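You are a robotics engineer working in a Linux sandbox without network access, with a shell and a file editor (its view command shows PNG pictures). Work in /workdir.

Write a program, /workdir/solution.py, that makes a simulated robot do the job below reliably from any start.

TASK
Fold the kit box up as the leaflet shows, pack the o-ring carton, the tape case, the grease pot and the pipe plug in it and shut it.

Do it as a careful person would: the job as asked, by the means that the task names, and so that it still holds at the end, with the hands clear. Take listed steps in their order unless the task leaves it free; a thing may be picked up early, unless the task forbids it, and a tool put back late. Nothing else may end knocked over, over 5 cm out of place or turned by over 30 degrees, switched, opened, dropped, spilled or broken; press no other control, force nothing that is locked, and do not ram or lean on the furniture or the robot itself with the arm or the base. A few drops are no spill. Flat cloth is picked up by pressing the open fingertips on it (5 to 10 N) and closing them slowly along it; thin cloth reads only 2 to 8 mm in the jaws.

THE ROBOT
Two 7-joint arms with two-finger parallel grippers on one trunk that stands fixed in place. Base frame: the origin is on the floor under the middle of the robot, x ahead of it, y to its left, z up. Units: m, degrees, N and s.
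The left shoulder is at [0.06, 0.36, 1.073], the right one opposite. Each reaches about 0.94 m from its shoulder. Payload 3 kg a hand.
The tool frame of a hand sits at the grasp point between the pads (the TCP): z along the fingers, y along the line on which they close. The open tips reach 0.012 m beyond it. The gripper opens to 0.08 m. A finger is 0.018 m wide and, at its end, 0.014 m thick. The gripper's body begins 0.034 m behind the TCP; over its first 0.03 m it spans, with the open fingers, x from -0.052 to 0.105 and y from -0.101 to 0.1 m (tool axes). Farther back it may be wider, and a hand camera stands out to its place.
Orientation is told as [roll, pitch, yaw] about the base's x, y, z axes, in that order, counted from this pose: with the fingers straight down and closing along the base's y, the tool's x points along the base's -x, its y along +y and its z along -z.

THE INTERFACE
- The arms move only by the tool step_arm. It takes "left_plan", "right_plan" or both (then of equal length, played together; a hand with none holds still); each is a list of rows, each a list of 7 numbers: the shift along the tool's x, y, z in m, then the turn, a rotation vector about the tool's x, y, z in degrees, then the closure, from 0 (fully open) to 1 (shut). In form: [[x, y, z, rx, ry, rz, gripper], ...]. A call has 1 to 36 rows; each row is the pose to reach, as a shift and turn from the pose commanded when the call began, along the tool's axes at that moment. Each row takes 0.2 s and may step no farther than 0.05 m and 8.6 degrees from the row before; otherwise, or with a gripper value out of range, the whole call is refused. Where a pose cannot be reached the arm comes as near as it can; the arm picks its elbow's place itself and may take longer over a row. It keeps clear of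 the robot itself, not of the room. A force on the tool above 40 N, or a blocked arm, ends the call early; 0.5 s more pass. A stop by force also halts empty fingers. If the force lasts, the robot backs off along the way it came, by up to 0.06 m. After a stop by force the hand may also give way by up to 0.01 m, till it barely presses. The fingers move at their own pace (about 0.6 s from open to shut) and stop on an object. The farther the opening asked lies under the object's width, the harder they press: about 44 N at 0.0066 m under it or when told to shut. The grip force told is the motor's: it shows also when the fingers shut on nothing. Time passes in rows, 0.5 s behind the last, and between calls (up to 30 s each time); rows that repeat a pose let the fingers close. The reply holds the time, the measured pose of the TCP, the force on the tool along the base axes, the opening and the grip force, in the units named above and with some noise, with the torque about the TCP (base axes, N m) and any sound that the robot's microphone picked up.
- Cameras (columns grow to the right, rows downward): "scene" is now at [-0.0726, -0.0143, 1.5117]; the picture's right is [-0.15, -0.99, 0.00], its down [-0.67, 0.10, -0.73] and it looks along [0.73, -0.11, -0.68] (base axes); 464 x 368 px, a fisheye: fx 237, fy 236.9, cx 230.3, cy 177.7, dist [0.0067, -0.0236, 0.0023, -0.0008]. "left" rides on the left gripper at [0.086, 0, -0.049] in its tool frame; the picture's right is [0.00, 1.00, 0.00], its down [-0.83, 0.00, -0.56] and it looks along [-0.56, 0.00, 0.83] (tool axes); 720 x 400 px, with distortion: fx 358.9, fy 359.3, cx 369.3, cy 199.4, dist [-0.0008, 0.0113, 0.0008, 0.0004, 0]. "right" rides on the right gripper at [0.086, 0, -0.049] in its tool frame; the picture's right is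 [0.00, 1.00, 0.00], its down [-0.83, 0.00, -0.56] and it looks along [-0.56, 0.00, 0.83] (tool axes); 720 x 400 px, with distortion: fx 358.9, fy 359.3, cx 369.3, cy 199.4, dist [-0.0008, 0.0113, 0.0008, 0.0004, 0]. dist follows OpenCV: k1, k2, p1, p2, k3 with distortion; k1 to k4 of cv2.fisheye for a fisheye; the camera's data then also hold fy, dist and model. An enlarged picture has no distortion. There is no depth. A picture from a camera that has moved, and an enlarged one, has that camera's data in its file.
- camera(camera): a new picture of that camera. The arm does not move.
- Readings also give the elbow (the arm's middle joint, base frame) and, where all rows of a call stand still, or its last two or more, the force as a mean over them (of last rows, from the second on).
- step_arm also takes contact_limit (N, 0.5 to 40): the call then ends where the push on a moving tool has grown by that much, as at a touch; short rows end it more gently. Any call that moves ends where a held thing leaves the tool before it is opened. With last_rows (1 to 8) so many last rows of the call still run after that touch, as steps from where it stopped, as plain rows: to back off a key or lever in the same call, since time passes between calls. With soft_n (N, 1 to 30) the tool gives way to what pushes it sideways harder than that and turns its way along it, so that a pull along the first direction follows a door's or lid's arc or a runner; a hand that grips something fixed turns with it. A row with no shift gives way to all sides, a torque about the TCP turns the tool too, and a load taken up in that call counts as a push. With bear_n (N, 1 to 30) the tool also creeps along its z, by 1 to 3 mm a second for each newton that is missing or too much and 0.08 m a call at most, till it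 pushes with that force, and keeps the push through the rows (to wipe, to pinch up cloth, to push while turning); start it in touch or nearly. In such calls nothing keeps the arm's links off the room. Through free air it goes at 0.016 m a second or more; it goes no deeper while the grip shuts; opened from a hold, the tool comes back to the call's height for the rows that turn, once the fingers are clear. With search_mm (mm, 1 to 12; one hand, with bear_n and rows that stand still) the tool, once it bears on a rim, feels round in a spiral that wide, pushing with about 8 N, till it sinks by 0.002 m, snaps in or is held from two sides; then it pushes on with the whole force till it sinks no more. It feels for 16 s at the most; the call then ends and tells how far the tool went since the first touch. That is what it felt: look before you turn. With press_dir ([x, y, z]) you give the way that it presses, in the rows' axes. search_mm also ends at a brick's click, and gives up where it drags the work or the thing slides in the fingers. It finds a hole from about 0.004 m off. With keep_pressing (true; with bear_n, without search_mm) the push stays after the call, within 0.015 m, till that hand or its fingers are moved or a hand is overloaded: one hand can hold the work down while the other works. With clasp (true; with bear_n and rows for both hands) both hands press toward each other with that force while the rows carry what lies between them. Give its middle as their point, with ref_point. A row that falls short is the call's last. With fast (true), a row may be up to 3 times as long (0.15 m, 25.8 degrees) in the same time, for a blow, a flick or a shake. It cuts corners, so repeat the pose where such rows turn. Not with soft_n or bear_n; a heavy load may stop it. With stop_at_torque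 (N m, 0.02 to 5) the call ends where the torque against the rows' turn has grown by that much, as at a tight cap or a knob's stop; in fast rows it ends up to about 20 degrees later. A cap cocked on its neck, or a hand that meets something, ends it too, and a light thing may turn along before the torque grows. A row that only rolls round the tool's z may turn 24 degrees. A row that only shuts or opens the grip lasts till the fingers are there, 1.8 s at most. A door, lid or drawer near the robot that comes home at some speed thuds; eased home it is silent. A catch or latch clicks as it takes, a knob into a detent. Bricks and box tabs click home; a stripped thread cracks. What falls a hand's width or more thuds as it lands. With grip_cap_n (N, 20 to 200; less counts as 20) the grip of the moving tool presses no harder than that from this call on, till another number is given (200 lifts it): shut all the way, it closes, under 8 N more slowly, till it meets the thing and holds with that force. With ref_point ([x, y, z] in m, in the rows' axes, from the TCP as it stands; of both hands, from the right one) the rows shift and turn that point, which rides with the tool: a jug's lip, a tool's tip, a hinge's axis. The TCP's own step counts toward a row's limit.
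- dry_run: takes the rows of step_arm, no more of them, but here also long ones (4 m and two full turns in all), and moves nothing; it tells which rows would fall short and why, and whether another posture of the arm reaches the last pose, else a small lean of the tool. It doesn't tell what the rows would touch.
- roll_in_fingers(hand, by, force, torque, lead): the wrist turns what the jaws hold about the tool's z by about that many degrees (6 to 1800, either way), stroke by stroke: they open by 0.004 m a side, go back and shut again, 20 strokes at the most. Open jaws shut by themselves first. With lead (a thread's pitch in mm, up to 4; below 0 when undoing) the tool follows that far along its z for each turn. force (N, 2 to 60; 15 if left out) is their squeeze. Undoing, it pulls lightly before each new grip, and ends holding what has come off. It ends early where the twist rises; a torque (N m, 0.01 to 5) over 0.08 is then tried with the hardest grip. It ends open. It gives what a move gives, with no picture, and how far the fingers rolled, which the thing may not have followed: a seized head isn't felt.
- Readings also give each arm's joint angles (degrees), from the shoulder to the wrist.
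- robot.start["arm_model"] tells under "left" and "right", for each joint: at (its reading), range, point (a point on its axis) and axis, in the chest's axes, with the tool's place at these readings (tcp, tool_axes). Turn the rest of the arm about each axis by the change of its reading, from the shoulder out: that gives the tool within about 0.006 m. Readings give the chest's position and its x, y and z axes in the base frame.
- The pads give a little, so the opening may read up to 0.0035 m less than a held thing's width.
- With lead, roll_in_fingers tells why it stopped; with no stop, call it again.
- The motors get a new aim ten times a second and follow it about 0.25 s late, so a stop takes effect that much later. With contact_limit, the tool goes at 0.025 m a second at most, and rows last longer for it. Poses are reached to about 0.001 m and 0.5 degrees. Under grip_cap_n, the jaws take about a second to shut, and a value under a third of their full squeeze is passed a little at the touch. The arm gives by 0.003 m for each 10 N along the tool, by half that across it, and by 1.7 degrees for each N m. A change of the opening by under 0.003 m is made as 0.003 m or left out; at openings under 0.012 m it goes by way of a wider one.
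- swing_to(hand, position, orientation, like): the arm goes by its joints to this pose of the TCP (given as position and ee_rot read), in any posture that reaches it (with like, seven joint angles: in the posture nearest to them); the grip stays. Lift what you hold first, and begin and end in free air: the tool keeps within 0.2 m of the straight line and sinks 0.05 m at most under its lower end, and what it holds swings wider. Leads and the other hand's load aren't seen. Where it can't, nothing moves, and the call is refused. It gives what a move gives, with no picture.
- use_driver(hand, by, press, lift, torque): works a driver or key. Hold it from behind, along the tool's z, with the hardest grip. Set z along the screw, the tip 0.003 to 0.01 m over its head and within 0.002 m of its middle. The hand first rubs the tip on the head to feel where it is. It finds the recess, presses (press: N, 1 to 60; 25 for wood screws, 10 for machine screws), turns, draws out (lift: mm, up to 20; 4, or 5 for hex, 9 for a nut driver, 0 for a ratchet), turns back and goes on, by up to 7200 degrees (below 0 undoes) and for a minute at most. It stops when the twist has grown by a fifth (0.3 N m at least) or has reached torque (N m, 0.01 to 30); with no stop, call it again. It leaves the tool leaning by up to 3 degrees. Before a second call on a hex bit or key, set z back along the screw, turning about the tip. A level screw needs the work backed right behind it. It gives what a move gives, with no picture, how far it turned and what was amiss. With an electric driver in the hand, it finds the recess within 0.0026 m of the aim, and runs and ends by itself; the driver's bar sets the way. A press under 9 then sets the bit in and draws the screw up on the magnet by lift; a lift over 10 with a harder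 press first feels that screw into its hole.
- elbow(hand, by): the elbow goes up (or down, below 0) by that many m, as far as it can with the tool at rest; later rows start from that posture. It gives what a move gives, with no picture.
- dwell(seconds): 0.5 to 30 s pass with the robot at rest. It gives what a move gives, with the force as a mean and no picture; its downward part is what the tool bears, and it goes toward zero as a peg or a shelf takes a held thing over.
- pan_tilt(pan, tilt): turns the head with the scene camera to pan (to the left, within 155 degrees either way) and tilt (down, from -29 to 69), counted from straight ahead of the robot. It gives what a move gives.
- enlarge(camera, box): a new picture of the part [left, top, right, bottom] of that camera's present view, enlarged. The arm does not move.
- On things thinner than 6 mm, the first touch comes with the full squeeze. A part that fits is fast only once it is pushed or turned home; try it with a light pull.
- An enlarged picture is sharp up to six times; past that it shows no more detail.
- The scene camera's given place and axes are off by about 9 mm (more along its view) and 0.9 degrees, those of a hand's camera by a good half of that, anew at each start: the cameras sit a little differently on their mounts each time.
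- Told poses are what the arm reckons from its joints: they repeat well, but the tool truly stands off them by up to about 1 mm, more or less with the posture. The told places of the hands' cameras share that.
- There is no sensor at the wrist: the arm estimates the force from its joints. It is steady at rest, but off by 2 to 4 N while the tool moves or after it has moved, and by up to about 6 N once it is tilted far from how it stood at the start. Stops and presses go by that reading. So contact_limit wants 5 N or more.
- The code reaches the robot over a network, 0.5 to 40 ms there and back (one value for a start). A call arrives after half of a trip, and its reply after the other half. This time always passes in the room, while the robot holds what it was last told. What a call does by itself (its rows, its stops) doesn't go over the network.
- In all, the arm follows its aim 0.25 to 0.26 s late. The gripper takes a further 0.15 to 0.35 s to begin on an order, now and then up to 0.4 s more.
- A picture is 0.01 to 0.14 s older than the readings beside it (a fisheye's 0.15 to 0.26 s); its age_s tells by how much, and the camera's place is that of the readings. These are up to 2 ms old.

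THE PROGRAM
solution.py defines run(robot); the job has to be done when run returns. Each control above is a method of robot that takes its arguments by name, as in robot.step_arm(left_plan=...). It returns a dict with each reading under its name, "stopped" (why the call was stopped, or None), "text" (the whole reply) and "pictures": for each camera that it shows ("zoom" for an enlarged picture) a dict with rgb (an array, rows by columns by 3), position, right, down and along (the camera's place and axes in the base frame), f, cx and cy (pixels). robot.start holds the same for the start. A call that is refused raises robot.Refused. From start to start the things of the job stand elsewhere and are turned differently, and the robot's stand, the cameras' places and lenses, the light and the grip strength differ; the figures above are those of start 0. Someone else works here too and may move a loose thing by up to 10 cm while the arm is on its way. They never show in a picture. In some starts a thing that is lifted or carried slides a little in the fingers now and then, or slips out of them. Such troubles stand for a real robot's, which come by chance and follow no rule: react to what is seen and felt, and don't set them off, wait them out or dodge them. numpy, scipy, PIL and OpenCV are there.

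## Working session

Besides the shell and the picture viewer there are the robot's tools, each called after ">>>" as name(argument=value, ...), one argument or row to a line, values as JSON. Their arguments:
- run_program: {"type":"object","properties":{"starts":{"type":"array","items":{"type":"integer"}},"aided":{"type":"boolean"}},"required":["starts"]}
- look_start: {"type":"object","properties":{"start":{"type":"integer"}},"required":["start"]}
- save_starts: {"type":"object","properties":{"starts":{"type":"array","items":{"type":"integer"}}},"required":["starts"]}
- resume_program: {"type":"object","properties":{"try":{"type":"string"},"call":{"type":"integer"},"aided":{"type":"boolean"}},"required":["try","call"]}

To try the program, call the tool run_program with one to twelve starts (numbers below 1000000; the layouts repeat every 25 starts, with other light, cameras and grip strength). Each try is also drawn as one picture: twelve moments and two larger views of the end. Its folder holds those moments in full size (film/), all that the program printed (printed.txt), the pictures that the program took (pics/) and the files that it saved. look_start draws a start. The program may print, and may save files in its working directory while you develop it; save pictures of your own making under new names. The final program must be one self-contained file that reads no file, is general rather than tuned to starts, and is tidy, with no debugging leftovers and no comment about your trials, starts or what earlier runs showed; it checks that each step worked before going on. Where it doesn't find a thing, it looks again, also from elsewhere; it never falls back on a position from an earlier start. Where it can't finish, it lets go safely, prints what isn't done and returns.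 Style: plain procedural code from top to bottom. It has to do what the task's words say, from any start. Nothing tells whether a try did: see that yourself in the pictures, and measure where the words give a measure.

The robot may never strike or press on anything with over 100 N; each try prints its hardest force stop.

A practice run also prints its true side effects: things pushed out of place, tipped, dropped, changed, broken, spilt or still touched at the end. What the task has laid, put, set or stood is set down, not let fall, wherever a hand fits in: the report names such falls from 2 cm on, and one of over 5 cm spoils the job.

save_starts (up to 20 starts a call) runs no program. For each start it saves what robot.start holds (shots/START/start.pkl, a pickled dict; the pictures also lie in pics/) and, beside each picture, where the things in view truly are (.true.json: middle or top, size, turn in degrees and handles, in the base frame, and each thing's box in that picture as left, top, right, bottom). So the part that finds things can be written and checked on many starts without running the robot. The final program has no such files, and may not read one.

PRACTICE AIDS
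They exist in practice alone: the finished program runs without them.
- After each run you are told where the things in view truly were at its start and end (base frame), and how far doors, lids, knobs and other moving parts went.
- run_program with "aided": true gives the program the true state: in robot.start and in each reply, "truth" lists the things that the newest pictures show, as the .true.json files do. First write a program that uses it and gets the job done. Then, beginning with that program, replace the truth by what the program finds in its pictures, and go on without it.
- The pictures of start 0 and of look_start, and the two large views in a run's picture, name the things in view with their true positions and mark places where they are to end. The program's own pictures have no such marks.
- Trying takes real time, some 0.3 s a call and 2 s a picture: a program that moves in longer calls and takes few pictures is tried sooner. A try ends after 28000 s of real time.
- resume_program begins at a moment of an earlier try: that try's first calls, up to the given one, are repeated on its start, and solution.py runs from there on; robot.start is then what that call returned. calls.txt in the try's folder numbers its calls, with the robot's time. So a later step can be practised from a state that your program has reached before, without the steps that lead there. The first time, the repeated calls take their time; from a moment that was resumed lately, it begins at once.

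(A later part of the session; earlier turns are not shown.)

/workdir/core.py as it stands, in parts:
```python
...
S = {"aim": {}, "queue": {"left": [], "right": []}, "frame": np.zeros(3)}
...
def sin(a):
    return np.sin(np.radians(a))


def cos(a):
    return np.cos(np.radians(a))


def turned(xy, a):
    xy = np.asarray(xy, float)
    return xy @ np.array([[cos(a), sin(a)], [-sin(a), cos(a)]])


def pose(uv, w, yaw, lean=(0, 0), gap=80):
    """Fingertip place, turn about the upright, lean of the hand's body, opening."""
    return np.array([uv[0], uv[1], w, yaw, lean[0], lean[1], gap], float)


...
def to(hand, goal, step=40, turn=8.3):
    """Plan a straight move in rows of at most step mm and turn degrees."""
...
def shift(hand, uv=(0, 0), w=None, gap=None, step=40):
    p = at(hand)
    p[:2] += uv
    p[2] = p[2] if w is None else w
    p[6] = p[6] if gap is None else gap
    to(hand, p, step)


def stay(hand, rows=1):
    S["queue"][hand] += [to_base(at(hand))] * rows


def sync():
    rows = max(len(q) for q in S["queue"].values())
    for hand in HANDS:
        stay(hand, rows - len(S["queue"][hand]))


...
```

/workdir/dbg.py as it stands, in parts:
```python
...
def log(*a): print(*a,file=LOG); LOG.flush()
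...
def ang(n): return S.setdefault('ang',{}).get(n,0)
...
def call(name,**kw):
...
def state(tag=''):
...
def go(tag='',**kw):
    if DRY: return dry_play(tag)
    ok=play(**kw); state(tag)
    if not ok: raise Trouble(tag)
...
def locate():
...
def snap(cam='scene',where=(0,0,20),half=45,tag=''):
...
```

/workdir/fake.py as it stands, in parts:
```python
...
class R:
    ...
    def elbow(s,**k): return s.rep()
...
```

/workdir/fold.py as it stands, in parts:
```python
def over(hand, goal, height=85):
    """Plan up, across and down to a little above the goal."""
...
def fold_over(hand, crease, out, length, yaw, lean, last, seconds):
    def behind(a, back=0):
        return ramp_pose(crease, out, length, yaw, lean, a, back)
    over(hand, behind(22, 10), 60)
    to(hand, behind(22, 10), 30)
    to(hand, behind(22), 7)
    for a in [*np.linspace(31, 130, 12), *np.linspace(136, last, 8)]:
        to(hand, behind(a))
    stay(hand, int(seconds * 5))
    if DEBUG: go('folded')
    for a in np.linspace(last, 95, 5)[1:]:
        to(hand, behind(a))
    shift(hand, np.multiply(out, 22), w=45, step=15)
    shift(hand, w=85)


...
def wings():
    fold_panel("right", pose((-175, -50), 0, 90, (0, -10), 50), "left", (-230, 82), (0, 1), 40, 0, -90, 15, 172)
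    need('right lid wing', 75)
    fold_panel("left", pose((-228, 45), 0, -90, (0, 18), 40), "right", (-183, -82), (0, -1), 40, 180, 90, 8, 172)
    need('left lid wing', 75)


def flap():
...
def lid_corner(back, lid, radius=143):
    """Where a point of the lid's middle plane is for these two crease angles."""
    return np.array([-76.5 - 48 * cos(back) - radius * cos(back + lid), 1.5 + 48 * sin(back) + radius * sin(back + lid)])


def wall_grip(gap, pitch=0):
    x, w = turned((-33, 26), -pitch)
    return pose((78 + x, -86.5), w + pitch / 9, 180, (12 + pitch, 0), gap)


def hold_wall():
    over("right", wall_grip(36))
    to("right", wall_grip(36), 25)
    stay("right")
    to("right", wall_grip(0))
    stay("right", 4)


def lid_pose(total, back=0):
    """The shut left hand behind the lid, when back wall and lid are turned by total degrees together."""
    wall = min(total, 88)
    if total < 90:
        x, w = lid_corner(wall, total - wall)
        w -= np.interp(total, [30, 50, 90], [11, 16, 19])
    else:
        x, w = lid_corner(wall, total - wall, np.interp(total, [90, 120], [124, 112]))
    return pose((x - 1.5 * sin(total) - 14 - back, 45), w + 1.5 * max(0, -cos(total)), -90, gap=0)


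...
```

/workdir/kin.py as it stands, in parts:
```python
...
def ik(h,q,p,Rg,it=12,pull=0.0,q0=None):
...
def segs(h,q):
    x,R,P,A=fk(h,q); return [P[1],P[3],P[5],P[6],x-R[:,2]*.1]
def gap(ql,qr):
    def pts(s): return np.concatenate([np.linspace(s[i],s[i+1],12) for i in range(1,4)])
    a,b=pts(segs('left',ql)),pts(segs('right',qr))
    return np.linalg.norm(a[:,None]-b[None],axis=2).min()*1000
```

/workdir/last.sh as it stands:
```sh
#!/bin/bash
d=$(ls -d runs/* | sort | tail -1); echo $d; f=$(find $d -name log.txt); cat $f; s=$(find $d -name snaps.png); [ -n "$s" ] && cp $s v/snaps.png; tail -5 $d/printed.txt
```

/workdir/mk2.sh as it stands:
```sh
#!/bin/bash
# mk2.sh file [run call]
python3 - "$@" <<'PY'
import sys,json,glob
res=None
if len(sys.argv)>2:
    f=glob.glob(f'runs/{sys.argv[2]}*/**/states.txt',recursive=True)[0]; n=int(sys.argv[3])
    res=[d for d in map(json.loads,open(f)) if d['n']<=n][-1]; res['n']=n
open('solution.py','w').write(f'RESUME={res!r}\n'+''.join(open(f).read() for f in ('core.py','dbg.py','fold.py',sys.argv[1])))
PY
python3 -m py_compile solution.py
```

>>> resume_program(
  try="038_start15",
  call=81,
  aided=true,
)

```text
start 15: the program ran to its end; ended at 265 s after 9 calls; force stops 1, the hardest at 42 N; side effects: kit box lid is still touched; kit box left side is still touched; picture: runs/039_start15/film.png
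truly, at the start (base frame, m): kit box middle [0.621, -0.054, 0.761], turned 53.0 degrees; o-ring carton middle [0.851, -0.284, 0.775], turned -46.0 degrees; kit box inside top [0.62, -0.053, 0.763], turned 53.0 degrees; tape case middle [0.915, -0.352, 0.774], turned -46.0 degrees; grease pot middle [0.791, -0.343, 0.775], turned -46.0 degrees; pipe plug middle [0.856, -0.41, 0.775], turned -31.0 degrees; kit box back wall middle [0.54, 0.006, 0.761], turned to 0.0 degrees (shut 90.0, open 0.0); kit box right side middle [0.687, 0.035, 0.761], turned to -0.0 degrees (shut 90.0, open 0.0); kit box right back ear middle [0.606, 0.095, 0.761], turned to -0.0 degrees (shut 90.0, open 0.0); outlet tailpiece middle [0.753, 0.084, 0.791], turned -159.0 degrees; outlet union nut middle [0.746, 0.101, 0.791], turned 21.0 degrees; clear check valve middle [0.724, 0.158, 0.791], turned 21.0 degrees; kit box front wall middle [0.702, -0.114, 0.761], turned to 0.0 degrees (shut 90.0, open 0.0); kit box lid middle [0.463, 0.063, 0.761], turned to -0.0 degrees (shut 90.0, open 0.0); kit box right lid wing middle [0.521, 0.145, 0.761], turned to 0.0 degrees (shut 90.0, open 0.0); kit box right front ear middle [0.769, -0.026, 0.761], turned to 0.0 degrees (shut 90.0, open 0.0)
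truly, at the end (base frame, m): kit box middle [0.644, -0.142, 0.762], turned 38.0 degrees; kit box left side middle [0.576, -0.195, 0.786], turned to 91.3 degrees (shut 90.0, open 0.0); kit box lid flap middle [0.633, -0.128, 0.914], turned to 90.9 degrees (shut 90.0, open 0.0); kit box lid middle [0.601, -0.086, 0.862], turned to 68.2 degrees (shut 90.0, open 0.0); kit box right lid wing middle [0.674, -0.051, 0.856], turned to 98.7 degrees (shut 90.0, open 0.0); kit box inner wall middle [0.687, -0.197, 0.786], turned to 89.9 degrees (shut 90.0, open 0.0); kit box wall top middle [0.689, -0.2, 0.81], turned to 89.2 degrees (shut 90.0, open 0.0); kit box front wall middle [0.691, -0.203, 0.786], turned to 89.4 degrees (shut 90.0, open 0.0); kit box left lid wing middle [0.548, -0.149, 0.856], turned to 97.2 degrees (shut 90.0, open 0.0); kit box left back ear middle [0.555, -0.123, 0.786], turned to 97.8 degrees (shut 90.0, open 0.0); kit box back wall middle [0.588, -0.07, 0.782], turned to 51.5 degrees (shut 90.0, open 0.0); outlet tailpiece middle [0.753, 0.084, 0.791], turned -159.0 degrees; outlet union nut middle [0.746, 0.101, 0.791], turned 21.0 degrees; clear check valve middle [0.724, 0.158, 0.791], turned 21.0 degrees; green goods tray middle [0.853, -0.346, 0.766], turned -46.0 degrees; inlet union nut middle [0.702, 0.215, 0.791], turned -159.0 degrees
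truly, parts that move: kit box back wall turns from 90 (shut) to 0 (open) degrees: 0 at the start, -1.1 to 51.5 on the way, 51.5 at the end; kit box right side turns from 90 (shut) to 0 (open) degrees: -0 at the start, -0 to 91.6 on the way, 91.6 at the end; kit box right back ear turns from 90 (shut) to 0 (open) degrees: -0 at the start, -0 to 96.8 on the way, 96.8 at the end; kit box front wall turns from 90 (shut) to 0 (open) degrees: 0 at the start, 0 to 89.4 on the way, 89.4 at the end; kit box lid turns from 90 (shut) to 0 (open) degrees: -0 at the start, -0.4 to 68.2 on the way, 68.2 at the end; kit box right lid wing turns from 90 (shut) to 0 (open) degrees: 0 at the start, 0 to 98.7 on the way, 98.7 at the end; kit box right front ear turns from 90 (shut) to 0 (open) degrees: 0 at the start, 0 to 89.6 on the way, 89.6 at the end; kit box left lid wing turns from 90 (shut) to 0 (open) degrees: 94.1 at the start, 94.1 to 97.2 on the way, 97.2 at the end
```

```bash
cd /workdir && ./last.sh | cut -c1-260
```

```text
runs/039_start15
frame [ 625.9 -126.6  -42.7] 7
#82 pitched t=253 L[-264.    45.8   96.3] F[-4.  4.  2.] g0.0 q[ 52 -26  33 -80] R[ 56.5 -87.   36. ] F[ 1.  0. -2.] g2.8 q[  37   -4   56 -129] | LBE=86 LLW=94 LF=97 RBE=86 RLW=94 RS=89 box[ 7. -1. 26.] y-0 t18
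#85 level t=254 L[-250.2   44.7   95.9] F[-2.  4.  1.] g0.0 q[ 50 -27  34 -79] R[ 46.5 -87.6  25.8] F[ 4. -3. -1.] g2.8 q[  32  -14   38 -118] | BW=21 FW=89 IW=90 LS=90 lid=15 RFE=90 WT=89 box[ 2. -1.  2.] y-0 t0
#86 upright t=259 L[-89.5  45.  172.7] F[-1.  2.  0.] g0.0 q[ 46 -29  58 -79] | BW=46 lid=57 box[ 2. -0.  2.] y-0 t0
#87 back wall done t=261 L[-242.4   44.8  110.5] F[ 0.  3. -0.] g0.0 q[ 51 -24  36 -81] | BW=18 lid=26 box[ 0. -0.  2.] y-0 t0
#88 mid t=264 L[-90.8  45.  172.5] F[-1.  2. -0.] g0.0 q[ 46 -30  58 -78] | BW=48 lid=55 box[ 2. -0.  2.] y-0 t0
   STOP 89 stopped in row 6 (left hand): the force on the tool passed its limit at 42 N (the readings are from after the stop); the commanded pose is now the measured one
#89 lid 130 t=265 L[-23.5  50.8 158.8] F[-9.  4.  7.] g0.6 q[ 41 -33  63 -80] | BW=52 LBE=98 LLW=97 LS=91 lid=68 LF=91 RBE=97 RLW=99 RS=92 box[22.  1.  2.] y-8 t0
TROUBLE lid 130
real 47
```

```bash
cd /workdir && python3 - <<'E'
s=open('fold.py').read()
s=s[:s.index('def lid_pose')]+'''def lid_pose(wall, total, radius, lean, back=0):
    """The open left hand with the corner of one finger on the outside of the lid."""
    x, w = lid_corner(wall, total - wall, radius)
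    x -= 1.5 * sin(total) + back
    w -= 1.5 * cos(total)
    return pose((x - 9 * cos(lean), -110), w - 9 * sin(lean), 0, (-lean, 0))


def behind_edge(total, back=0):
    wall = np.interp(total, [36, 90], [21, 42])
    lean = np.interp(total, [36, 90], [0, 18])
    p = lid_pose(wall, total, 143, lean, back)
    p[:3] += (-24 * sin(lean) * cos(total), 0, -24)
    return p


def raise_lid(first):
    for total in np.linspace(first, 90, 9)[1:]:
        to("left", behind_edge(total))
    if DEBUG: go('vertical')
    to("left", lid_pose(42, 90, 40, 18), 20)
    if DEBUG: go('low'); snap(where=(-80, -40, 80), half=60)
    for wall in np.linspace(42, 92, 8)[1:]:
        to("left", lid_pose(wall, np.interp(wall, [42, 92], [90, 120]), 40, np.interp(wall, [42, 92], [18, 8])))
    stay("left", 10)
    go('upright')


def back_wall():
    over("left", behind_edge(36, 32), 150)
    hold_wall()
    to("right", wall_grip(0, 18), turn=4)
    stay("right")
    sync()
    to("left", behind_edge(36, 32), 25)
    to("left", behind_edge(36, 13), 8)
    go('pitched')
    for pitch in (15, 12, 9, 6, 3, 0):
        to("right", wall_grip(0, pitch))
        to("left", behind_edge(36, np.interp(pitch, [0, 6, 12, 18], [0, 7.5, 12, 13])))
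    go('level')
    raise_lid(36)


def backstop():
    shift("right", gap=30)
    stay("right", 3)
    shift("right", (8, 0), 58, step=25)
    to("right", pose((100, -110), 70, 180, (12, 0)), 25)
    to("right", pose((100, -110), 38, 180, (12, 0)), 25)
    to("right", pose((88, -110), 38, 180, (12, 0)), 5)


def shut():
    for total in (130, 140, 150, 160, 165, 170, 175, 180, 183):
        to("left", lid_pose(90, total, np.interp(total, [120, 180], [40, 75]), 0), 6)
        stay("left")
        go(f'lid {total}')
        if total in (160, 180): snap(where=(0, 0, 50), half=50)
'''
open('fold.py','w').write(s)
E
cat > e1.py <<'E'
DEBUG=True
def job():
    locate()
    back_wall()
    to("left", lid_pose(50, 80, 45, 18, 8), 10); stay("left",2); sync()
    go('eased')
    backstop(); go('backstop')
    for wall in np.linspace(50, 92, 7)[1:]:
        to("left", lid_pose(wall, np.interp(wall, [42, 92], [90, 120]), 40, np.interp(wall, [42, 92], [18, 8])))
    go('again')
    shut()
E
./mk2.sh e1.py 038 81 && python3 fake.py; cat > t.py <<'E'
import kin, numpy as np
G={}; exec(open('core.py').read()+open('fold.py').read(),G); G['S']['frame']=np.array([625.9,-126.6,-42.7])
q=[8,20,45,122,-30,31,-76]
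q=np.array([7.3, 20.8, 27.5, 122.3, -14.8, 40.0, 1.6])
for p in [G['behind_edge'](36),G['behind_edge'](90),G['lid_pose'](42,90,40,18),G['lid_pose'](50,80,45,18,8),G['lid_pose'](92,120,40,8),G['lid_pose'](90,180,75,0)]:
    t,R=G['tool'](G['to_base'](p)); q,e,a=kin.ik('left',q,t,R,60); print(p.round(),q.round(),round(e,1))
E
python3 t.py
```

```text
CLOSE 6 [ -11. -110.   51.    0.    0.    0.   80.] [  88. -110.   38.  180.   12.    0.   80.]
CLOSE 5 [ -11. -110.   47.    0.    0.    0.   80.] [  88. -110.   38.  180.   12.    0.   80.]
sim time 33.10000000000001
[]
[-247. -110.   78.    0.   -0.    0.   80.] [ 20.  18.  31. 136. -19.  30.  23.] 0.0
[-122. -110.  150.    0.  -18.    0.   80.] [ 24.  21.  26. 123. -28.  22.  28.] 0.0
[-122. -110.   71.    0.  -18.    0.   80.] [ 30.  31.  17. 121. -38.  15.  37.] 0.0
[-133. -110.   80.    0.  -18.    0.   80.] [ 29.  28.  18. 123. -38.  15.  37.] 0.0
[ -65. -110.   84.    0.   -8.    0.   80.] [ 26.  39.  26. 101. -28.  37.  25.] 0.0
[ -10. -110.   51.    0.    0.    0.   80.] [ 31.  55.  25.  75. -25.  55.  19.] 0.0
```

```bash
cd /workdir && sed -i 's/\[120, 180\], \[40, 75\]/[120, 180], [40, 66]/; s/-110), 70, 180, (12, 0))/-110), 70, 180, (14, 0))/; s/-110), 38, 180, (12, 0))/-110), 38, 180, (14, 0))/' fold.py && ./mk2.sh e1.py 038 81 && python3 fake.py
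```

```text
sim time 32.300000000000004
[]
```

>>> resume_program(
  try="038_start15",
  call=81,
  aided=true,
)

```text
start 15: the program ran to its end; ended at 260 s after 8 calls; force stops 0; side effects: kit box left side is still touched; picture: runs/040_start15/film.png
truly, at the start (base frame, m): kit box middle [0.621, -0.054, 0.761], turned 53.0 degrees; o-ring carton middle [0.851, -0.284, 0.775], turned -46.0 degrees; kit box inside top [0.62, -0.053, 0.763], turned 53.0 degrees; tape case middle [0.915, -0.352, 0.774], turned -46.0 degrees; grease pot middle [0.791, -0.343, 0.775], turned -46.0 degrees; pipe plug middle [0.856, -0.41, 0.775], turned -31.0 degrees; kit box back wall middle [0.54, 0.006, 0.761], turned to 0.0 degrees (shut 90.0, open 0.0); kit box right side middle [0.687, 0.035, 0.761], turned to -0.0 degrees (shut 90.0, open 0.0); kit box right back ear middle [0.606, 0.095, 0.761], turned to -0.0 degrees (shut 90.0, open 0.0); outlet tailpiece middle [0.753, 0.084, 0.791], turned -159.0 degrees; outlet union nut middle [0.746, 0.101, 0.791], turned 21.0 degrees; clear check valve middle [0.724, 0.158, 0.791], turned 21.0 degrees; kit box front wall middle [0.702, -0.114, 0.761], turned to 0.0 degrees (shut 90.0, open 0.0); kit box lid middle [0.463, 0.063, 0.761], turned to -0.0 degrees (shut 90.0, open 0.0); kit box right lid wing middle [0.521, 0.145, 0.761], turned to 0.0 degrees (shut 90.0, open 0.0); kit box right front ear middle [0.769, -0.026, 0.761], turned to 0.0 degrees (shut 90.0, open 0.0)
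truly, at the end (base frame, m): kit box middle [0.628, -0.127, 0.762], turned 47.0 degrees; kit box left side middle [0.569, -0.191, 0.786], turned to 90.1 degrees (shut 90.0, open 0.0); kit box left back ear middle [0.533, -0.12, 0.785], turned to 86.3 degrees (shut 90.0, open 0.0); kit box wall top middle [0.682, -0.177, 0.81], turned to 89.2 degrees (shut 90.0, open 0.0); kit box front wall middle [0.684, -0.179, 0.786], turned to 89.4 degrees (shut 90.0, open 0.0); kit box left lid wing middle [0.427, -0.051, 0.78], turned to 94.1 degrees (shut 90.0, open 0.0); kit box back wall middle [0.554, -0.059, 0.762], turned to 0.0 degrees (shut 90.0, open 0.0); kit box right side middle [0.687, -0.063, 0.786], turned to 89.2 degrees (shut 90.0, open 0.0); kit box lid middle [0.484, 0.006, 0.762], turned to -0.0 degrees (shut 90.0, open 0.0); kit box right back ear middle [0.614, -0.032, 0.786], turned to 86.3 degrees (shut 90.0, open 0.0); kit box lid flap middle [0.434, 0.053, 0.781], turned to 97.2 degrees (shut 90.0, open 0.0); kit box right lid wing middle [0.537, 0.068, 0.78], turned to 93.8 degrees (shut 90.0, open 0.0); blue parts tray middle [0.948, -0.148, 0.77], turned -43.0 degrees; inlet union nut middle [0.702, 0.215, 0.791], turned -159.0 degrees; inlet tailpiece middle [0.695, 0.232, 0.791], turned 21.0 degrees
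truly, parts that move: kit box back wall turns from 90 (shut) to 0 (open) degrees: 0 at the start, -0.2 to 0 on the way, 0 at the end; kit box right side turns from 90 (shut) to 0 (open) degrees: -0 at the start, -0 to 89.2 on the way, 89.2 at the end; kit box right back ear turns from 90 (shut) to 0 (open) degrees: -0 at the start, -0 to 86.3 on the way, 86.3 at the end; kit box front wall turns from 90 (shut) to 0 (open) degrees: 0 at the start, 0 to 89.4 on the way, 89.4 at the end; kit box lid turns from 90 (shut) to 0 (open) degrees: -0 at the start, -0 to -0 on the way, -0 at the end; kit box right lid wing turns from 90 (shut) to 0 (open) degrees: 0 at the start, 0 to 93.9 on the way, 93.8 at the end; kit box right front ear turns from 90 (shut) to 0 (open) degrees: 0 at the start, 0 to 0 on the way, 0 at the end; kit box lid flap turns from 90 (shut) to 0 (open) degrees: 97.4 at the start, 97.2 to 97.4 on the way, 97.2 at the end
```

```bash
cd /workdir && ./last.sh | cut -c1-260
```

```text
runs/040_start15
frame [ 625.8 -126.6  -42.7] 7
#82 pitched t=253 L[-260.1 -110.3   77.7] F[-1.  3.  2.] g80.1 q[ 45 -29  31  30] R[ 54.7 -86.8  36.7] F[-1. -1. -1.] g2.5 q[  37   -3   56 -129] | LBE=86 LLW=94 LS=90 LF=97 RLW=94 box[10.  0.  2.] y-0 t0
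#83 level t=254 L[-247.  -110.6   77.9] F[-1.  2.  0.] g80.1 q[ 44 -29  32  30] R[ 49.7 -85.4  34.4] F[ 6. -2. 16.] g2.2 q[  32  -12   39 -119] |  box[3. 1. 2.] y-0 t0
#84 vertical t=256 L[-122.7 -110.3  150.5] F[-0.  4.  2.] g80.1 q[ 38 -38  26  35] |  box[2. 1. 2.] y-0 t0
#85 low t=258 L[-122.4 -110.5   71.5] F[-2.  2.  0.] g80.1 q[ 28 -50  19  45] |  box[2. 1. 2.] y-0 t0
   ! 88 left hand out of reach, approached as far as the arm can: row 6 (row 6: the arm would meet the other arm; short by 0.011 m and 2.0 degrees)
#88 upright t=260 L[ -85.3 -110.1   84.6] F[ 1.  2. -0.] g80.1 q[ 34 -40  33  33] | IW=90 WT=89 box[2. 1. 2.] y-0 t0
TROUBLE upright
real 32
```

View /workdir/runs/040_start15/film.png

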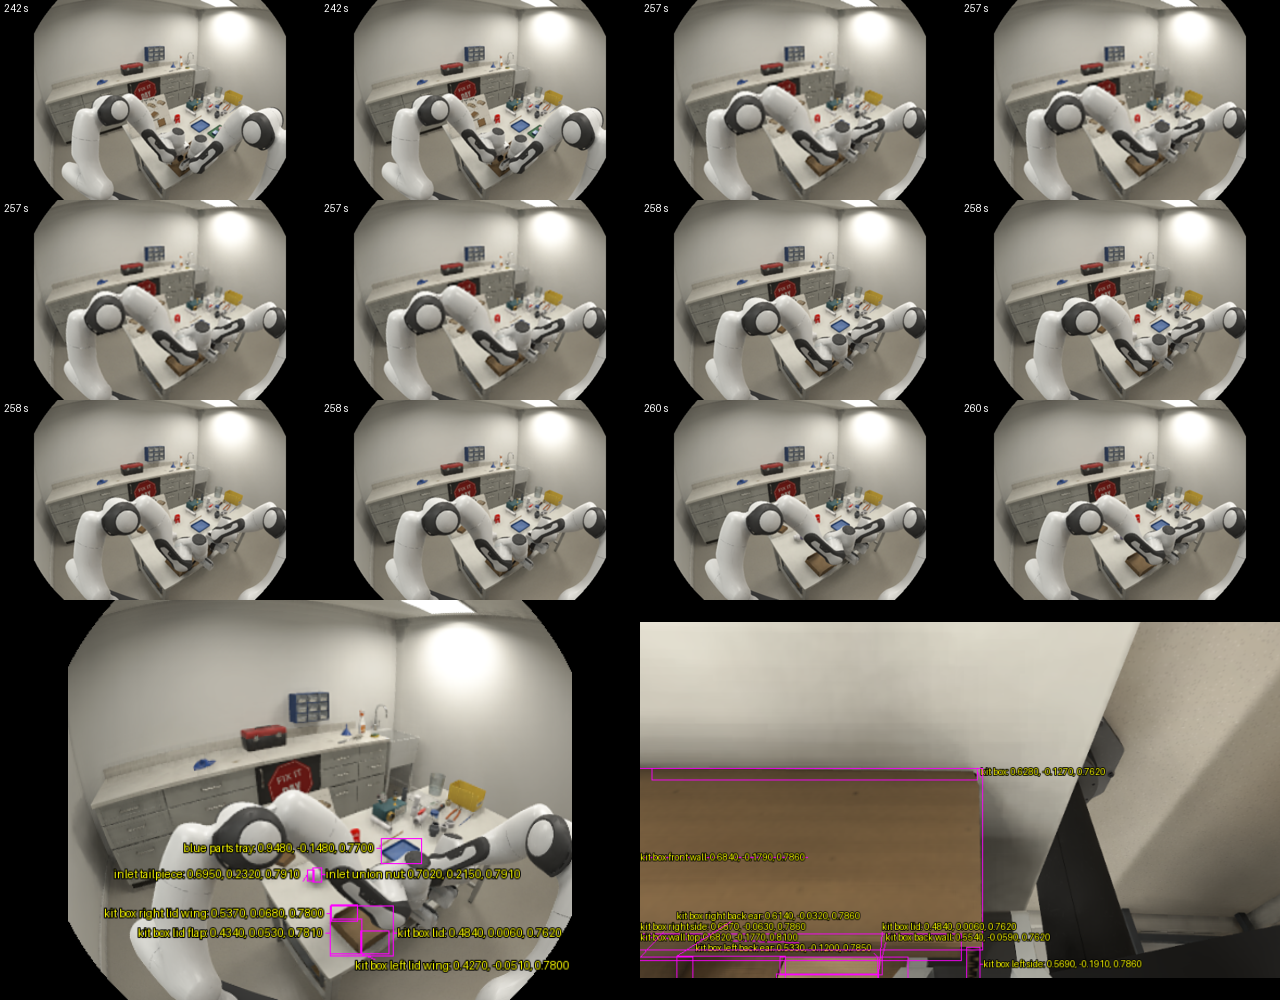

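```bash
cd /workdir && cat runs/040_start15/printed.txt; cat runs/040_start15/calls.txt | tail -9; ls runs/040_start15/film
```

```text
81 244.9 s step_arm
82 252.7 s step_arm
83 254.4 s step_arm
84 256.5 s step_arm
85 257.9 s step_arm
86 257.9 s camera
87 257.9 s enlarge
88 259.6 s step_arm
89 259.6 s enlarge
00_242s.png
01_242s.png
02_257s.png
03_257s.png
04_257s.png
05_257s.png
06_258s.png
07_258s.png
08_258s.png
09_258s.png
10_260s.png
11_260s.png
```

```bash
cd /workdir && cat > t.py <<'E'
import kin, numpy as np, json,sys,glob
np.set_printoptions(precision=0,suppress=True,linewidth=200)
G={}; exec(open('core.py').read(),G)
run,n=sys.argv[1],int(sys.argv[2])
fr=[json.loads(l) for l in open(glob.glob(f'runs/{run}*/states.txt')[0])][-1]['frame']; G['S']['frame']=np.array(fr)
for l in open(glob.glob(f'runs/{run}*/joints.txt')[0]):
    k,ql,qr=json.loads(l)
    if k==n:
        for h,q in(('left',ql),('right',qr)):
            print(h,np.round(q),[G['to_frame'](G['pose'](p*1000,p[2]*1000-760,0))[:3] for p in kin.segs(h,q)])
        print(kin.gap(ql,qr))
E
python3 t.py 040 88; python3 t.py 031 69; python3 t.py 036 73; python3 t.py 038 80
```

```text
left [ 17.  39.  34. 108. -40.  33.  33.] [array([-746.,  -26.,  313.]), array([-500.,   40.,  517.]), array([-200.,  -61.,  285.]), array([-107., -109.,  194.]), array([-107., -109.,  194.])]
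right [ -20.   35.   31.  118.  -12.   39. -119.] [array([-258., -555.,  313.]), array([ -55., -423.,  532.]), array([  54., -164.,  257.]), array([ 73., -86., 144.]), array([ 74., -86., 144.])]
170.8729146779979
left [ -7.  36.  36. 128. -42.  28. -70.] [array([-744.,  -21.,  313.]), array([-551.,  131.,  528.]), array([-310.,   93.,  220.]), array([-227.,   59.,  115.]), array([-227.,   59.,  115.])]
right [-28.  45.  59. 134. -69.  40. -53.] [array([-255., -550.,  313.]), array([ -30., -417.,  508.]), array([-129., -148.,  240.]), array([-182.,  -74.,  135.]), array([-182.,  -74.,  135.])]
142.19217453042123
left [-17.  42.  44. 128. -24.  29. -91.] [array([-743.,  -22.,  313.]), array([-566.,  169.,  510.]), array([-315.,  111.,  214.]), array([-227.,   79.,  112.]), array([-227.,   79.,  112.])]
right [  7.  24.  28. 138. -30.  22. -77.] [array([-258., -554.,  313.]), array([-158., -379.,  571.]), array([-164., -158.,  247.]), array([-184.,  -69.,  142.]), array([-184.,  -69.,  142.])]
157.10094274707689
left [ -1.  36.  33. 125. -42.  28. -67.] [array([-743.,  -21.,  313.]), array([-535.,  112.,  526.]), array([-287.,   74.,  224.]), array([-202.,   41.,  120.]), array([-202.,   41.,  120.])]
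right [ 20.  28.  11. 136. -18.  13.   0.] [array([-258., -554.,  313.]), array([-173., -352.,  555.]), array([-146., -160.,  214.]), array([-145.,  -63.,  115.]), array([-145.,  -63.,  115.])]
118.25296041163627
```

```bash
cd /workdir && python3 - <<'E'
s=open('fold.py').read()
s=s.replace("180, (12 + pitch, 0), gap)","180, (17 + pitch, 0), gap)").replace("np.interp(wall, [42, 92], [18, 8])","18").replace("180, (14, 0))","180, (20, 0))").replace("[40, 66]), 0)","[40, 70]), 18)")
s=s.replace('''    to("right", wall_grip(0))
    stay("right", 4)''','''    to("right", wall_grip(0))
    stay("right", 6)''')
open('fold.py','w').write(s)
s=open('e1.py').read()
s=s.replace("np.interp(wall, [42, 92], [18, 8])","18")
open('e1.py','w').write(s)
E
./mk2.sh e1.py 038 81 && python3 fake.py
```

```text
sim time 33.300000000000004
[]
```

>>> resume_program(
  try="038_start15",
  call=81,
  aided=true,
)

```text
start 15: the program ran to its end; ended at 280 s after 21 calls; force stops 0; side effects: kit box front is still touched; kit box lid is still touched; picture: runs/041_start15/film.png
truly, at the start (base frame, m): kit box middle [0.621, -0.054, 0.761], turned 53.0 degrees; o-ring carton middle [0.851, -0.284, 0.775], turned -46.0 degrees; kit box inside top [0.62, -0.053, 0.763], turned 53.0 degrees; tape case middle [0.915, -0.352, 0.774], turned -46.0 degrees; grease pot middle [0.791, -0.343, 0.775], turned -46.0 degrees; pipe plug middle [0.856, -0.41, 0.775], turned -31.0 degrees; kit box back wall middle [0.54, 0.006, 0.761], turned to 0.0 degrees (shut 90.0, open 0.0); kit box right side middle [0.687, 0.035, 0.761], turned to -0.0 degrees (shut 90.0, open 0.0); kit box right back ear middle [0.606, 0.095, 0.761], turned to -0.0 degrees (shut 90.0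, open 0.0); outlet tailpiece middle [0.753, 0.084, 0.791], turned -159.0 degrees; outlet union nut middle [0.746, 0.101, 0.791], turned 21.0 degrees; clear check valve middle [0.724, 0.158, 0.791], turned 21.0 degrees; kit box front wall middle [0.702, -0.114, 0.761], turned to 0.0 degrees (shut 90.0, open 0.0); kit box lid middle [0.463, 0.063, 0.761], turned to -0.0 degrees (shut 90.0, open 0.0); kit box right lid wing middle [0.521, 0.145, 0.761], turned to 0.0 degrees (shut 90.0, open 0.0); kit box right front ear middle [0.769, -0.026, 0.761], turned to 0.0 degrees (shut 90.0, open 0.0)
truly, at the end (base frame, m): kit box middle [0.627, -0.127, 0.761], turned 47.0 degrees; kit box left side middle [0.568, -0.191, 0.786], turned to 89.9 degrees (shut 90.0, open 0.0); kit box wall top middle [0.681, -0.177, 0.81], turned to 89.1 degrees (shut 90.0, open 0.0); kit box lid middle [0.623, -0.124, 0.806], turned to 92.3 degrees (shut 90.0, open 0.0); kit box front wall middle [0.683, -0.179, 0.786], turned to 89.4 degrees (shut 90.0, open 0.0); kit box back wall middle [0.57, -0.075, 0.786], turned to 90.6 degrees (shut 90.0, open 0.0); kit box right lid wing middle [0.68, -0.066, 0.788], turned to 93.8 degrees (shut 90.0, open 0.0); green goods tray middle [0.853, -0.346, 0.766], turned -46.0 degrees; blue parts tray middle [0.948, -0.148, 0.77], turned -43.0 degrees; clear check valve middle [0.724, 0.158, 0.791], turned 21.0 degrees; inlet union nut middle [0.702, 0.215, 0.791], turned -159.0 degrees
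truly, parts that move: kit box back wall turns from 90 (shut) to 0 (open) degrees: 0 at the start, -1.3 to 90.6 on the way, 90.6 at the end; kit box right side turns from 90 (shut) to 0 (open) degrees: -0 at the start, -0 to -0 on the way, -0 at the end; kit box right back ear turns from 90 (shut) to 0 (open) degrees: -0 at the start, -0 to -0 on the way, -0 at the end; kit box front wall turns from 90 (shut) to 0 (open) degrees: 0 at the start, 0 to 90.5 on the way, 89.4 at the end; kit box lid turns from 90 (shut) to 0 (open) degrees: -0 at the start, -0.4 to 92.3 on the way, 92.3 at the end; kit box right lid wing turns from 90 (shut) to 0 (open) degrees: 0 at the start, 0 to 93.9 on the way, 93.8 at the end; kit box right front ear turns from 90 (shut) to 0 (open) degrees: 0 at the start, 0 to 0 on the way, 0 at the end; kit box lid flap turns from 90 (shut) to 0 (open) degrees: 97.4 at the start, 97.2 to 97.4 on the way, 97.2 at the end
```

```bash
cd /workdir && ./last.sh | cut -c1-260
```

```text
runs/041_start15
frame [ 625.8 -126.6  -42.7] 7
#82 pitched t=253 L[-260.6 -109.8   77.6] F[-2.  2. -0.] g80.1 q[ 45 -28  31  30] R[ 56.7 -87.   36.8] F[-0.  1. -1.] g2.8 q[  37    0   61 -131] | LBE=86 LLW=94 LS=90 LF=97 RLW=94 box[ 7. -1. 27.] y1 t18
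#83 level t=255 L[-248.  -110.3   77.7] F[-3.  2.  2.] g80.1 q[ 44 -29  32  30] R[ 45.5 -87.2  25.6] F[ 2.  0. -3.] g2.8 q[  32   -9   42 -123] | BW=20 lid=15 box[ 1. -1.  2.] y-0 t0
#84 vertical t=257 L[-122.7 -111.1  150.4] F[-2.  2.  0.] g80.1 q[ 38 -38  25  35] | BW=62 LBE=88 lid=21 box[ 0. -0.  2.] y-0 t0
#85 low t=258 L[-122.5 -110.5   71.1] F[-2.  2.  1.] g80.1 q[ 28 -51  18  46] | BW=60 lid=18 box[-0. -1.  2.] y-0 t0
#88 upright t=262 L[ -65.6 -110.    83. ] F[-2.  3.  1.] g80.1 q[ 30 -46  26  39] | BW=90 FW=89 IW=90 LBE=90 lid=29 box[ 0. -0.  2.] y-0 t0
#89 eased t=265 L[-133.7 -109.9   79.8] F[-1.  2.  1.] g80.1 q[ 29 -50  18  45] R[ 44.9 -86.6  25.2] F[ 1. -1. -2.] g2.8 q[  32   -9   42 -122] | BW=60 LBE=88 lid=15 box[ 0. -0.  2.] y-0 t0
#90 backstop t=268 R[  87.7 -110.8   37.3] F[-0.  0. -1.] g79.5 q[  33   -7   48 -128] |  box[ 1. -1.  1.] y-0 t0
#91 again t=270 L[ -65.9 -110.1   82.7] F[-3.  3.  2.] g80.1 q[ 30 -46  25  39] | BW=90 LBE=90 lid=27 box[ 2. -0.  2.] y-0 t0
#92 lid 130 t=271 L[ -58.4 -109.9   82.5] F[-4.  3.  1.] g80.1 q[ 30 -45  26  38] | FW=90 lid=36 box[ 2. -0.  3.] y-0 t1
#93 lid 140 t=272 L[ -48.  -110.    80.5] F[-2.  2.  0.] g80.1 q[ 29 -45  27  37] | lid=47 box[ 2. -0.  2.] y-0 t0
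#94 lid 150 t=274 L[ -38.5 -110.8   76. ] F[-2.  2.  2.] g80.1 q[ 29 -45  28  37] | lid=58 box[ 2. -0.  1.] y1 t0
#95 lid 160 t=275 L[ -30.2 -109.9   69.2] F[-1.  2.  2.] g80.1 q[ 29 -45  28  36] | FW=90 lid=68 box[1. 1. 1.] y-0 t0
#97 lid 165 t=276 L[ -25.7 -110.    65.2] F[-2.  2.  2.] g80.1 q[ 28 -45  28  36] | lid=74 box[1. 1. 1.] y-0 t0
#98 lid 170 t=277 L[ -21.9 -110.2   60.5] F[-2.  2.  3.] g80.1 q[ 28 -45  28  36] | lid=81 box[1. 1. 1.] y-0 t0
#99 lid 175 t=278 L[ -18.1 -110.6   54.3] F[-1.  1.  2.] g80.1 q[ 28 -45  28  36] | lid=89 box[1. 1. 1.] y-0 t0
#100 lid 180 t=279 L[ -15.3 -110.    50.8] F[-2.  1.  5.] g80.1 q[ 27 -45  28  36] | lid=92 box[1. 1. 1.] y-0 t0
#102 lid 183 t=280 L[ -15.1 -109.9   50.3] F[-4.  2. 10.] g80.1 q[ 27 -46  28  36] |  box[1. 1. 1.] y-0 t0
real 81
```

```bash
cd /workdir && cat > e1.py <<'E'
DEBUG=True
def job():
    stay('left',15); go('held')
    for w in (53,56,60,66,75,90,110):
        shift('left',w=w,step=3); stay('left',2); go(f'up{w}')
    shift('left',(-30,0),150); sync(); shift('right',(15,0),120); go('free')
    call('dwell',seconds=5); state('later')
    snap(where=(0,0,50),half=50)
E
./mk2.sh e1.py 041 102 && python3 fake.py
```

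```text
sim time 20.9
[]
```

>>> resume_program(
  try="041_start15",
  call=102,
  aided=true,
)

```text
start 15: the program ran to its end; ended at 302 s after 12 calls; force stops 0; side effects: kit box lid is still touched; picture: runs/042_start15/film.png
truly, at the start (base frame, m): kit box middle [0.621, -0.054, 0.761], turned 53.0 degrees; o-ring carton middle [0.851, -0.284, 0.775], turned -46.0 degrees; kit box inside top [0.62, -0.053, 0.763], turned 53.0 degrees; tape case middle [0.915, -0.352, 0.774], turned -46.0 degrees; grease pot middle [0.791, -0.343, 0.775], turned -46.0 degrees; pipe plug middle [0.856, -0.41, 0.775], turned -31.0 degrees; kit box back wall middle [0.54, 0.006, 0.761], turned to 0.0 degrees (shut 90.0, open 0.0); kit box right side middle [0.687, 0.035, 0.761], turned to -0.0 degrees (shut 90.0, open 0.0); kit box right back ear middle [0.606, 0.095, 0.761], turned to -0.0 degrees (shut 90.0, open 0.0); outlet tailpiece middle [0.753, 0.084, 0.791], turned -159.0 degrees; outlet union nut middle [0.746, 0.101, 0.791], turned 21.0 degrees; clear check valve middle [0.724, 0.158, 0.791], turned 21.0 degrees; kit box front wall middle [0.702, -0.114, 0.761], turned to 0.0 degrees (shut 90.0, open 0.0); kit box lid middle [0.463, 0.063, 0.761], turned to -0.0 degrees (shut 90.0, open 0.0); kit box right lid wing middle [0.521, 0.145, 0.761], turned to 0.0 degrees (shut 90.0, open 0.0); kit box right front ear middle [0.769, -0.026, 0.761], turned to 0.0 degrees (shut 90.0, open 0.0)
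truly, at the end (base frame, m): kit box middle [0.626, -0.128, 0.762], turned 48.0 degrees; kit box inside top [0.625, -0.126, 0.763], turned 48.0 degrees; grease pot middle [0.791, -0.343, 0.775], turned -46.0 degrees; kit box left lid wing middle [0.538, -0.157, 0.859], turned to 94.0 degrees (shut 90.0, open 0.0); kit box lid middle [0.579, -0.085, 0.866], turned to 58.4 degrees (shut 90.0, open 0.0); kit box wall top middle [0.681, -0.177, 0.81], turned to 89.1 degrees (shut 90.0, open 0.0); kit box left back ear middle [0.531, -0.122, 0.785], turned to 87.8 degrees (shut 90.0, open 0.0); kit box left side middle [0.568, -0.192, 0.786], turned to 89.9 degrees (shut 90.0, open 0.0); kit box front wall middle [0.683, -0.179, 0.786], turned to 89.4 degrees (shut 90.0, open 0.0); kit box inner wall middle [0.678, -0.174, 0.786], turned to 90.1 degrees (shut 90.0, open 0.0); kit box back wall middle [0.561, -0.069, 0.783], turned to 61.7 degrees (shut 90.0, open 0.0); kit box right lid wing middle [0.646, -0.037, 0.859], turned to 93.7 degrees (shut 90.0, open 0.0); kit box right back ear middle [0.611, -0.033, 0.786], turned to 87.6 degrees (shut 90.0, open 0.0); kit box right side middle [0.684, -0.063, 0.786], turned to 89.5 degrees (shut 90.0, open 0.0); green goods tray middle [0.853, -0.346, 0.766], turned -46.0 degrees; blue parts tray middle [0.948, -0.148, 0.77], turned -43.0 degrees
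truly, parts that move: kit box back wall turns from 90 (shut) to 0 (open) degrees: 0 at the start, -1.3 to 90.6 on the way, 61.7 at the end; kit box right side turns from 90 (shut) to 0 (open) degrees: -0 at the start, -0 to 89.5 on the way, 89.5 at the end; kit box right back ear turns from 90 (shut) to 0 (open) degrees: -0 at the start, -0 to 87.6 on the way, 87.6 at the end; kit box front wall turns from 90 (shut) to 0 (open) degrees: 0 at the start, 0 to 89.4 on the way, 89.4 at the end; kit box lid turns from 90 (shut) to 0 (open) degrees: -0 at the start, -0.4 to 92.3 on the way, 58.4 at the end; kit box right lid wing turns from 90 (shut) to 0 (open) degrees: 0 at the start, 0 to 93.9 on the way, 93.7 at the end; kit box right front ear turns from 90 (shut) to 0 (open) degrees: 0 at the start, 0 to 0 on the way, 0 at the end; kit box lid flap turns from 90 (shut) to 0 (open) degrees: 97.4 at the start, 97.2 to 97.4 on the way, 97.2 at the end
```

```bash
cd /workdir && ./last.sh | cut -c1-260
```

```text
runs/042_start15
#103 held t=284 L[ -15.1 -110.    50.3] F[-4.  1. 10.] g80.1 q[ 27 -46  28  36] | BW=91 LBE=90 LLW=94 LS=90 lid=92 LF=97 RLW=94 box[1. 1. 1.] y-0 t0
#104 up53 t=285 L[ -15.3 -110.4   53.6] F[0. 1. 1.] g80.1 q[ 29 -46  29  36] | lid=90 box[ 0. -0.  1.] y-0 t0
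#105 up56 t=286 L[ -15.6 -110.4   56.2] F[-1.  2.  1.] g80.1 q[ 29 -46  29  36] | lid=88 box[ 0. -0.  1.] y-0 t0
#106 up60 t=287 L[ -16.  -110.4   59.9] F[-0.  2.  1.] g80.1 q[ 29 -46  29  36] | lid=84 box[ 0. -0.  1.] y-0 t0
#107 up66 t=289 L[ -15.1 -110.7   66.6] F[-0.  2.  0.] g80.1 q[ 30 -45  30  35] | BW=88 lid=79 box[ 0. -0.  1.] y1 t0
#108 up75 t=290 L[ -14.9 -110.3   75.5] F[-1.  1.  2.] g80.1 q[ 30 -45  31  35] | BW=85 lid=75 box[ 0. -0.  1.] y-0 t0
#109 up90 t=292 L[ -15.6 -110.7   90. ] F[1. 3. 1.] g80.1 q[ 31 -44  32  34] | BW=84 lid=67 box[ 0. -0.  2.] y1 t0
#110 up110 t=294 L[ -15.6 -110.5  110.4] F[-1.  3. -0.] g80.1 q[ 32 -42  33  33] | BW=80 lid=61 box[ 0. -0.  2.] y1 t0
#111 free t=296 L[ -45.4 -110.5  149.7] F[0. 1. 1.] g80.1 q[ 36 -39  33  32] R[ 102.8 -110.4  120.2] F[-2.  2. -1.] g79.5 q[  36   -3   58 -130] | BW=62 LBE=88 lid=58 box[ 1. -1.  1.] y1 t0
#112 later t=302 L[ -45.3 -110.5  149.8] F[0. 1. 1.] g80.1 q[ 35 -39  33  32] R[ 102.7 -110.1  119.9] F[-2.  2. -1.] g79.5 q[  36   -3   58 -130] |  box[ 1. -1.  2.] y1 t0
real 54
```

```bash
cd /workdir && python3 - <<'E'
s=open('fold.py').read()
s=s.replace("0, -90, 15, 172)","0, -90, 15, 141)").replace("180, 90, 8, 172)","180, 90, 8, 139)").replace("wing', 75)","wing', 65)")
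s=s.replace("for a in [*np.linspace(31, 130, 12), *np.linspace(136, last, 8)]:","for a in [*np.linspace(31, 130, 12), *np.linspace(130, last, int((last - 130) / 5) + 1)[1:]]:")
open('fold.py','w').write(s)
E
cat > e1.py <<'E'
DEBUG=False
def job():
    S["frame"][:2] += turned((60, 0), S["frame"][2])
    wings()
    flap()
    locate()
    back_wall()
    to("left", lid_pose(50, 80, 45, 18, 8), 10); stay("left",2); sync()
    backstop(); go('backstop')
    for wall in np.linspace(50, 92, 7)[1:]:
        to("left", lid_pose(wall, np.interp(wall, [42, 92], [90, 120]), 40, 18))
    go('again')
    shut()
    stay('left',15); go('held')
    for w in (53,60,75):
        shift('left',w=w,step=3); stay('left',2); go(f'up{w}')
    shift('left',(-130,0),200); sync(); shift('right',(15,0),150); go('free')
    for k in range(3): call('dwell',seconds=3); state('later'); log(ang('lid'),ang('back wall'))
    snap(where=(0,0,50),half=50)
E
./mk2.sh e1.py 036 64 && python3 fake.py; grep '"n": 64' runs/036*/states.txt | cut -c1-400
```

```text
CLOSE 9 [-230.   88.   85.    0.    0.    2.   80.] [-175.  -50.   85.   90.   -0.  -10.   50.]
CLOSE 2 [-230.   60.   30.    0.    0.    2.   80.] [-175.  -50.   -4.   90.   -0.  -10.   50.]
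CLOSE 5 [-228.   45.   85.  -90.    0.   18.   40.] [-183.  -88.   85.  180.   -0.   -2.   80.]
CLOSE 2 [-228.   45.   -3.  -90.    0.   18.   40.] [-183.  -60.   30.  180.   -0.   -2.   80.]
sim time 119.89999999999998
[]
{"aim": {"left": [530.5284041009238, 36.139070730607045, 120.0, -43.18097430567651, 0.0, 0.0, 80.0], "right": [642.9941073271533, -213.29710835067317, 85.0, 46.819025694323486, 0.0, 0.0, 36.0]}, "frame": [578.8238827114681, -88.76305180956481, -43.11125966763318], "n": 64, "ang": {"right side": 89.2, "left side": 89.2, "front wall": 89.4, "left front ear": 89.6, "wall top": 89.3, "back wall": -0.1
```

>>> resume_program(
  try="036_start15",
  call=64,
  aided=true,
)

```text
start 15: the program ran to its end; ended at 268 s after 23 calls; force stops 1, the hardest at 41 N; side effects: kit box front is still touched; kit box lid is still touched; picture: runs/043_start15/film.png
truly, at the start (base frame, m): kit box middle [0.621, -0.054, 0.761], turned 53.0 degrees; o-ring carton middle [0.851, -0.284, 0.775], turned -46.0 degrees; kit box inside top [0.62, -0.053, 0.763], turned 53.0 degrees; tape case middle [0.915, -0.352, 0.774], turned -46.0 degrees; grease pot middle [0.791, -0.343, 0.775], turned -46.0 degrees; pipe plug middle [0.856, -0.41, 0.775], turned -31.0 degrees; kit box back wall middle [0.54, 0.006, 0.761], turned to 0.0 degrees (shut 90.0, open 0.0); kit box right side middle [0.687, 0.035, 0.761], turned to -0.0 degrees (shut 90.0, open 0.0); kit box right back ear middle [0.606, 0.095, 0.761], turned to -0.0 degrees (shut 90.0, open 0.0); outlet tailpiece middle [0.753, 0.084, 0.791], turned -159.0 degrees; outlet union nut middle [0.746, 0.101, 0.791], turned 21.0 degrees; clear check valve middle [0.724, 0.158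, 0.791], turned 21.0 degrees; kit box front wall middle [0.702, -0.114, 0.761], turned to 0.0 degrees (shut 90.0, open 0.0); kit box lid middle [0.463, 0.063, 0.761], turned to -0.0 degrees (shut 90.0, open 0.0); kit box right lid wing middle [0.521, 0.145, 0.761], turned to 0.0 degrees (shut 90.0, open 0.0); kit box right front ear middle [0.769, -0.026, 0.761], turned to 0.0 degrees (shut 90.0, open 0.0)
truly, at the end (base frame, m): kit box middle [0.639, -0.14, 0.762], turned 46.0 degrees; kit box inside top [0.638, -0.139, 0.763], turned 46.0 degrees; tape case middle [0.915, -0.352, 0.774], turned -46.0 degrees; kit box left lid wing middle [0.568, -0.195, 0.854], turned to 68.2 degrees (shut 90.0, open 0.0); kit box left back ear middle [0.549, -0.138, 0.786], turned to 104.7 degrees (shut 90.0, open 0.0); kit box left side middle [0.579, -0.203, 0.786], turned to 89.8 degrees (shut 90.0, open 0.0); kit box wall top middle [0.692, -0.191, 0.81], turned to 89.2 degrees (shut 90.0, open 0.0); kit box front wall middle [0.694, -0.193, 0.786], turned to 90.5 degrees (shut 90.0, open 0.0); kit box lid middle [0.619, -0.121, 0.863], turned to 40.8 degrees (shut 90.0, open 0.0); kit box inner wall middle [0.689, -0.188, 0.786], turned to 89.9 degrees (shut 90.0, open 0.0); kit box back wall middle [0.584, -0.088, 0.786], turned to 91.1 degrees (shut 90.0, open 0.0); kit box right front ear middle [0.732, -0.149, 0.786], turned to 90.1 degrees (shut 90.0, open 0.0); kit box right back ear middle [0.633, -0.051, 0.786], turned to 104.7 degrees (shut 90.0, open 0.0); kit box right lid wing middle [0.69, -0.069, 0.853], turned to 74.6 degrees (shut 90.0, open 0.0); kit box right side middle [0.699, -0.078, 0.786], turned to 89.2 degrees (shut 90.0, open 0.0); green goods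 tray middle [0.853, -0.346, 0.766], turned -46.0 degrees
truly, parts that move: kit box back wall turns from 90 (shut) to 0 (open) degrees: 0 at the start, -0.9 to 91.3 on the way, 91.1 at the end; kit box right side turns from 90 (shut) to 0 (open) degrees: -0 at the start, -0 to 89.2 on the way, 89.2 at the end; kit box right back ear turns from 90 (shut) to 0 (open) degrees: -0 at the start, -0 to 108.1 on the way, 104.7 at the end; kit box front wall turns from 90 (shut) to 0 (open) degrees: 0 at the start, 0 to 90.6 on the way, 90.5 at the end; kit box lid turns from 90 (shut) to 0 (open) degrees: -0 at the start, -0.4 to 41.3 on the way, 40.8 at the end; kit box right lid wing turns from 90 (shut) to 0 (open) degrees: 0 at the start, 0 to 75.7 on the way, 74.6 at the end; kit box right front ear turns from 90 (shut) to 0 (open) degrees: 0 at the start, 0 to 90.1 on the way, 90.1 at the end; kit box wall top turns from 90 (shut) to 0 (open) degrees: 90.5 at the start, 89.2 to 90.5 on the way, 89.2 at the end
```

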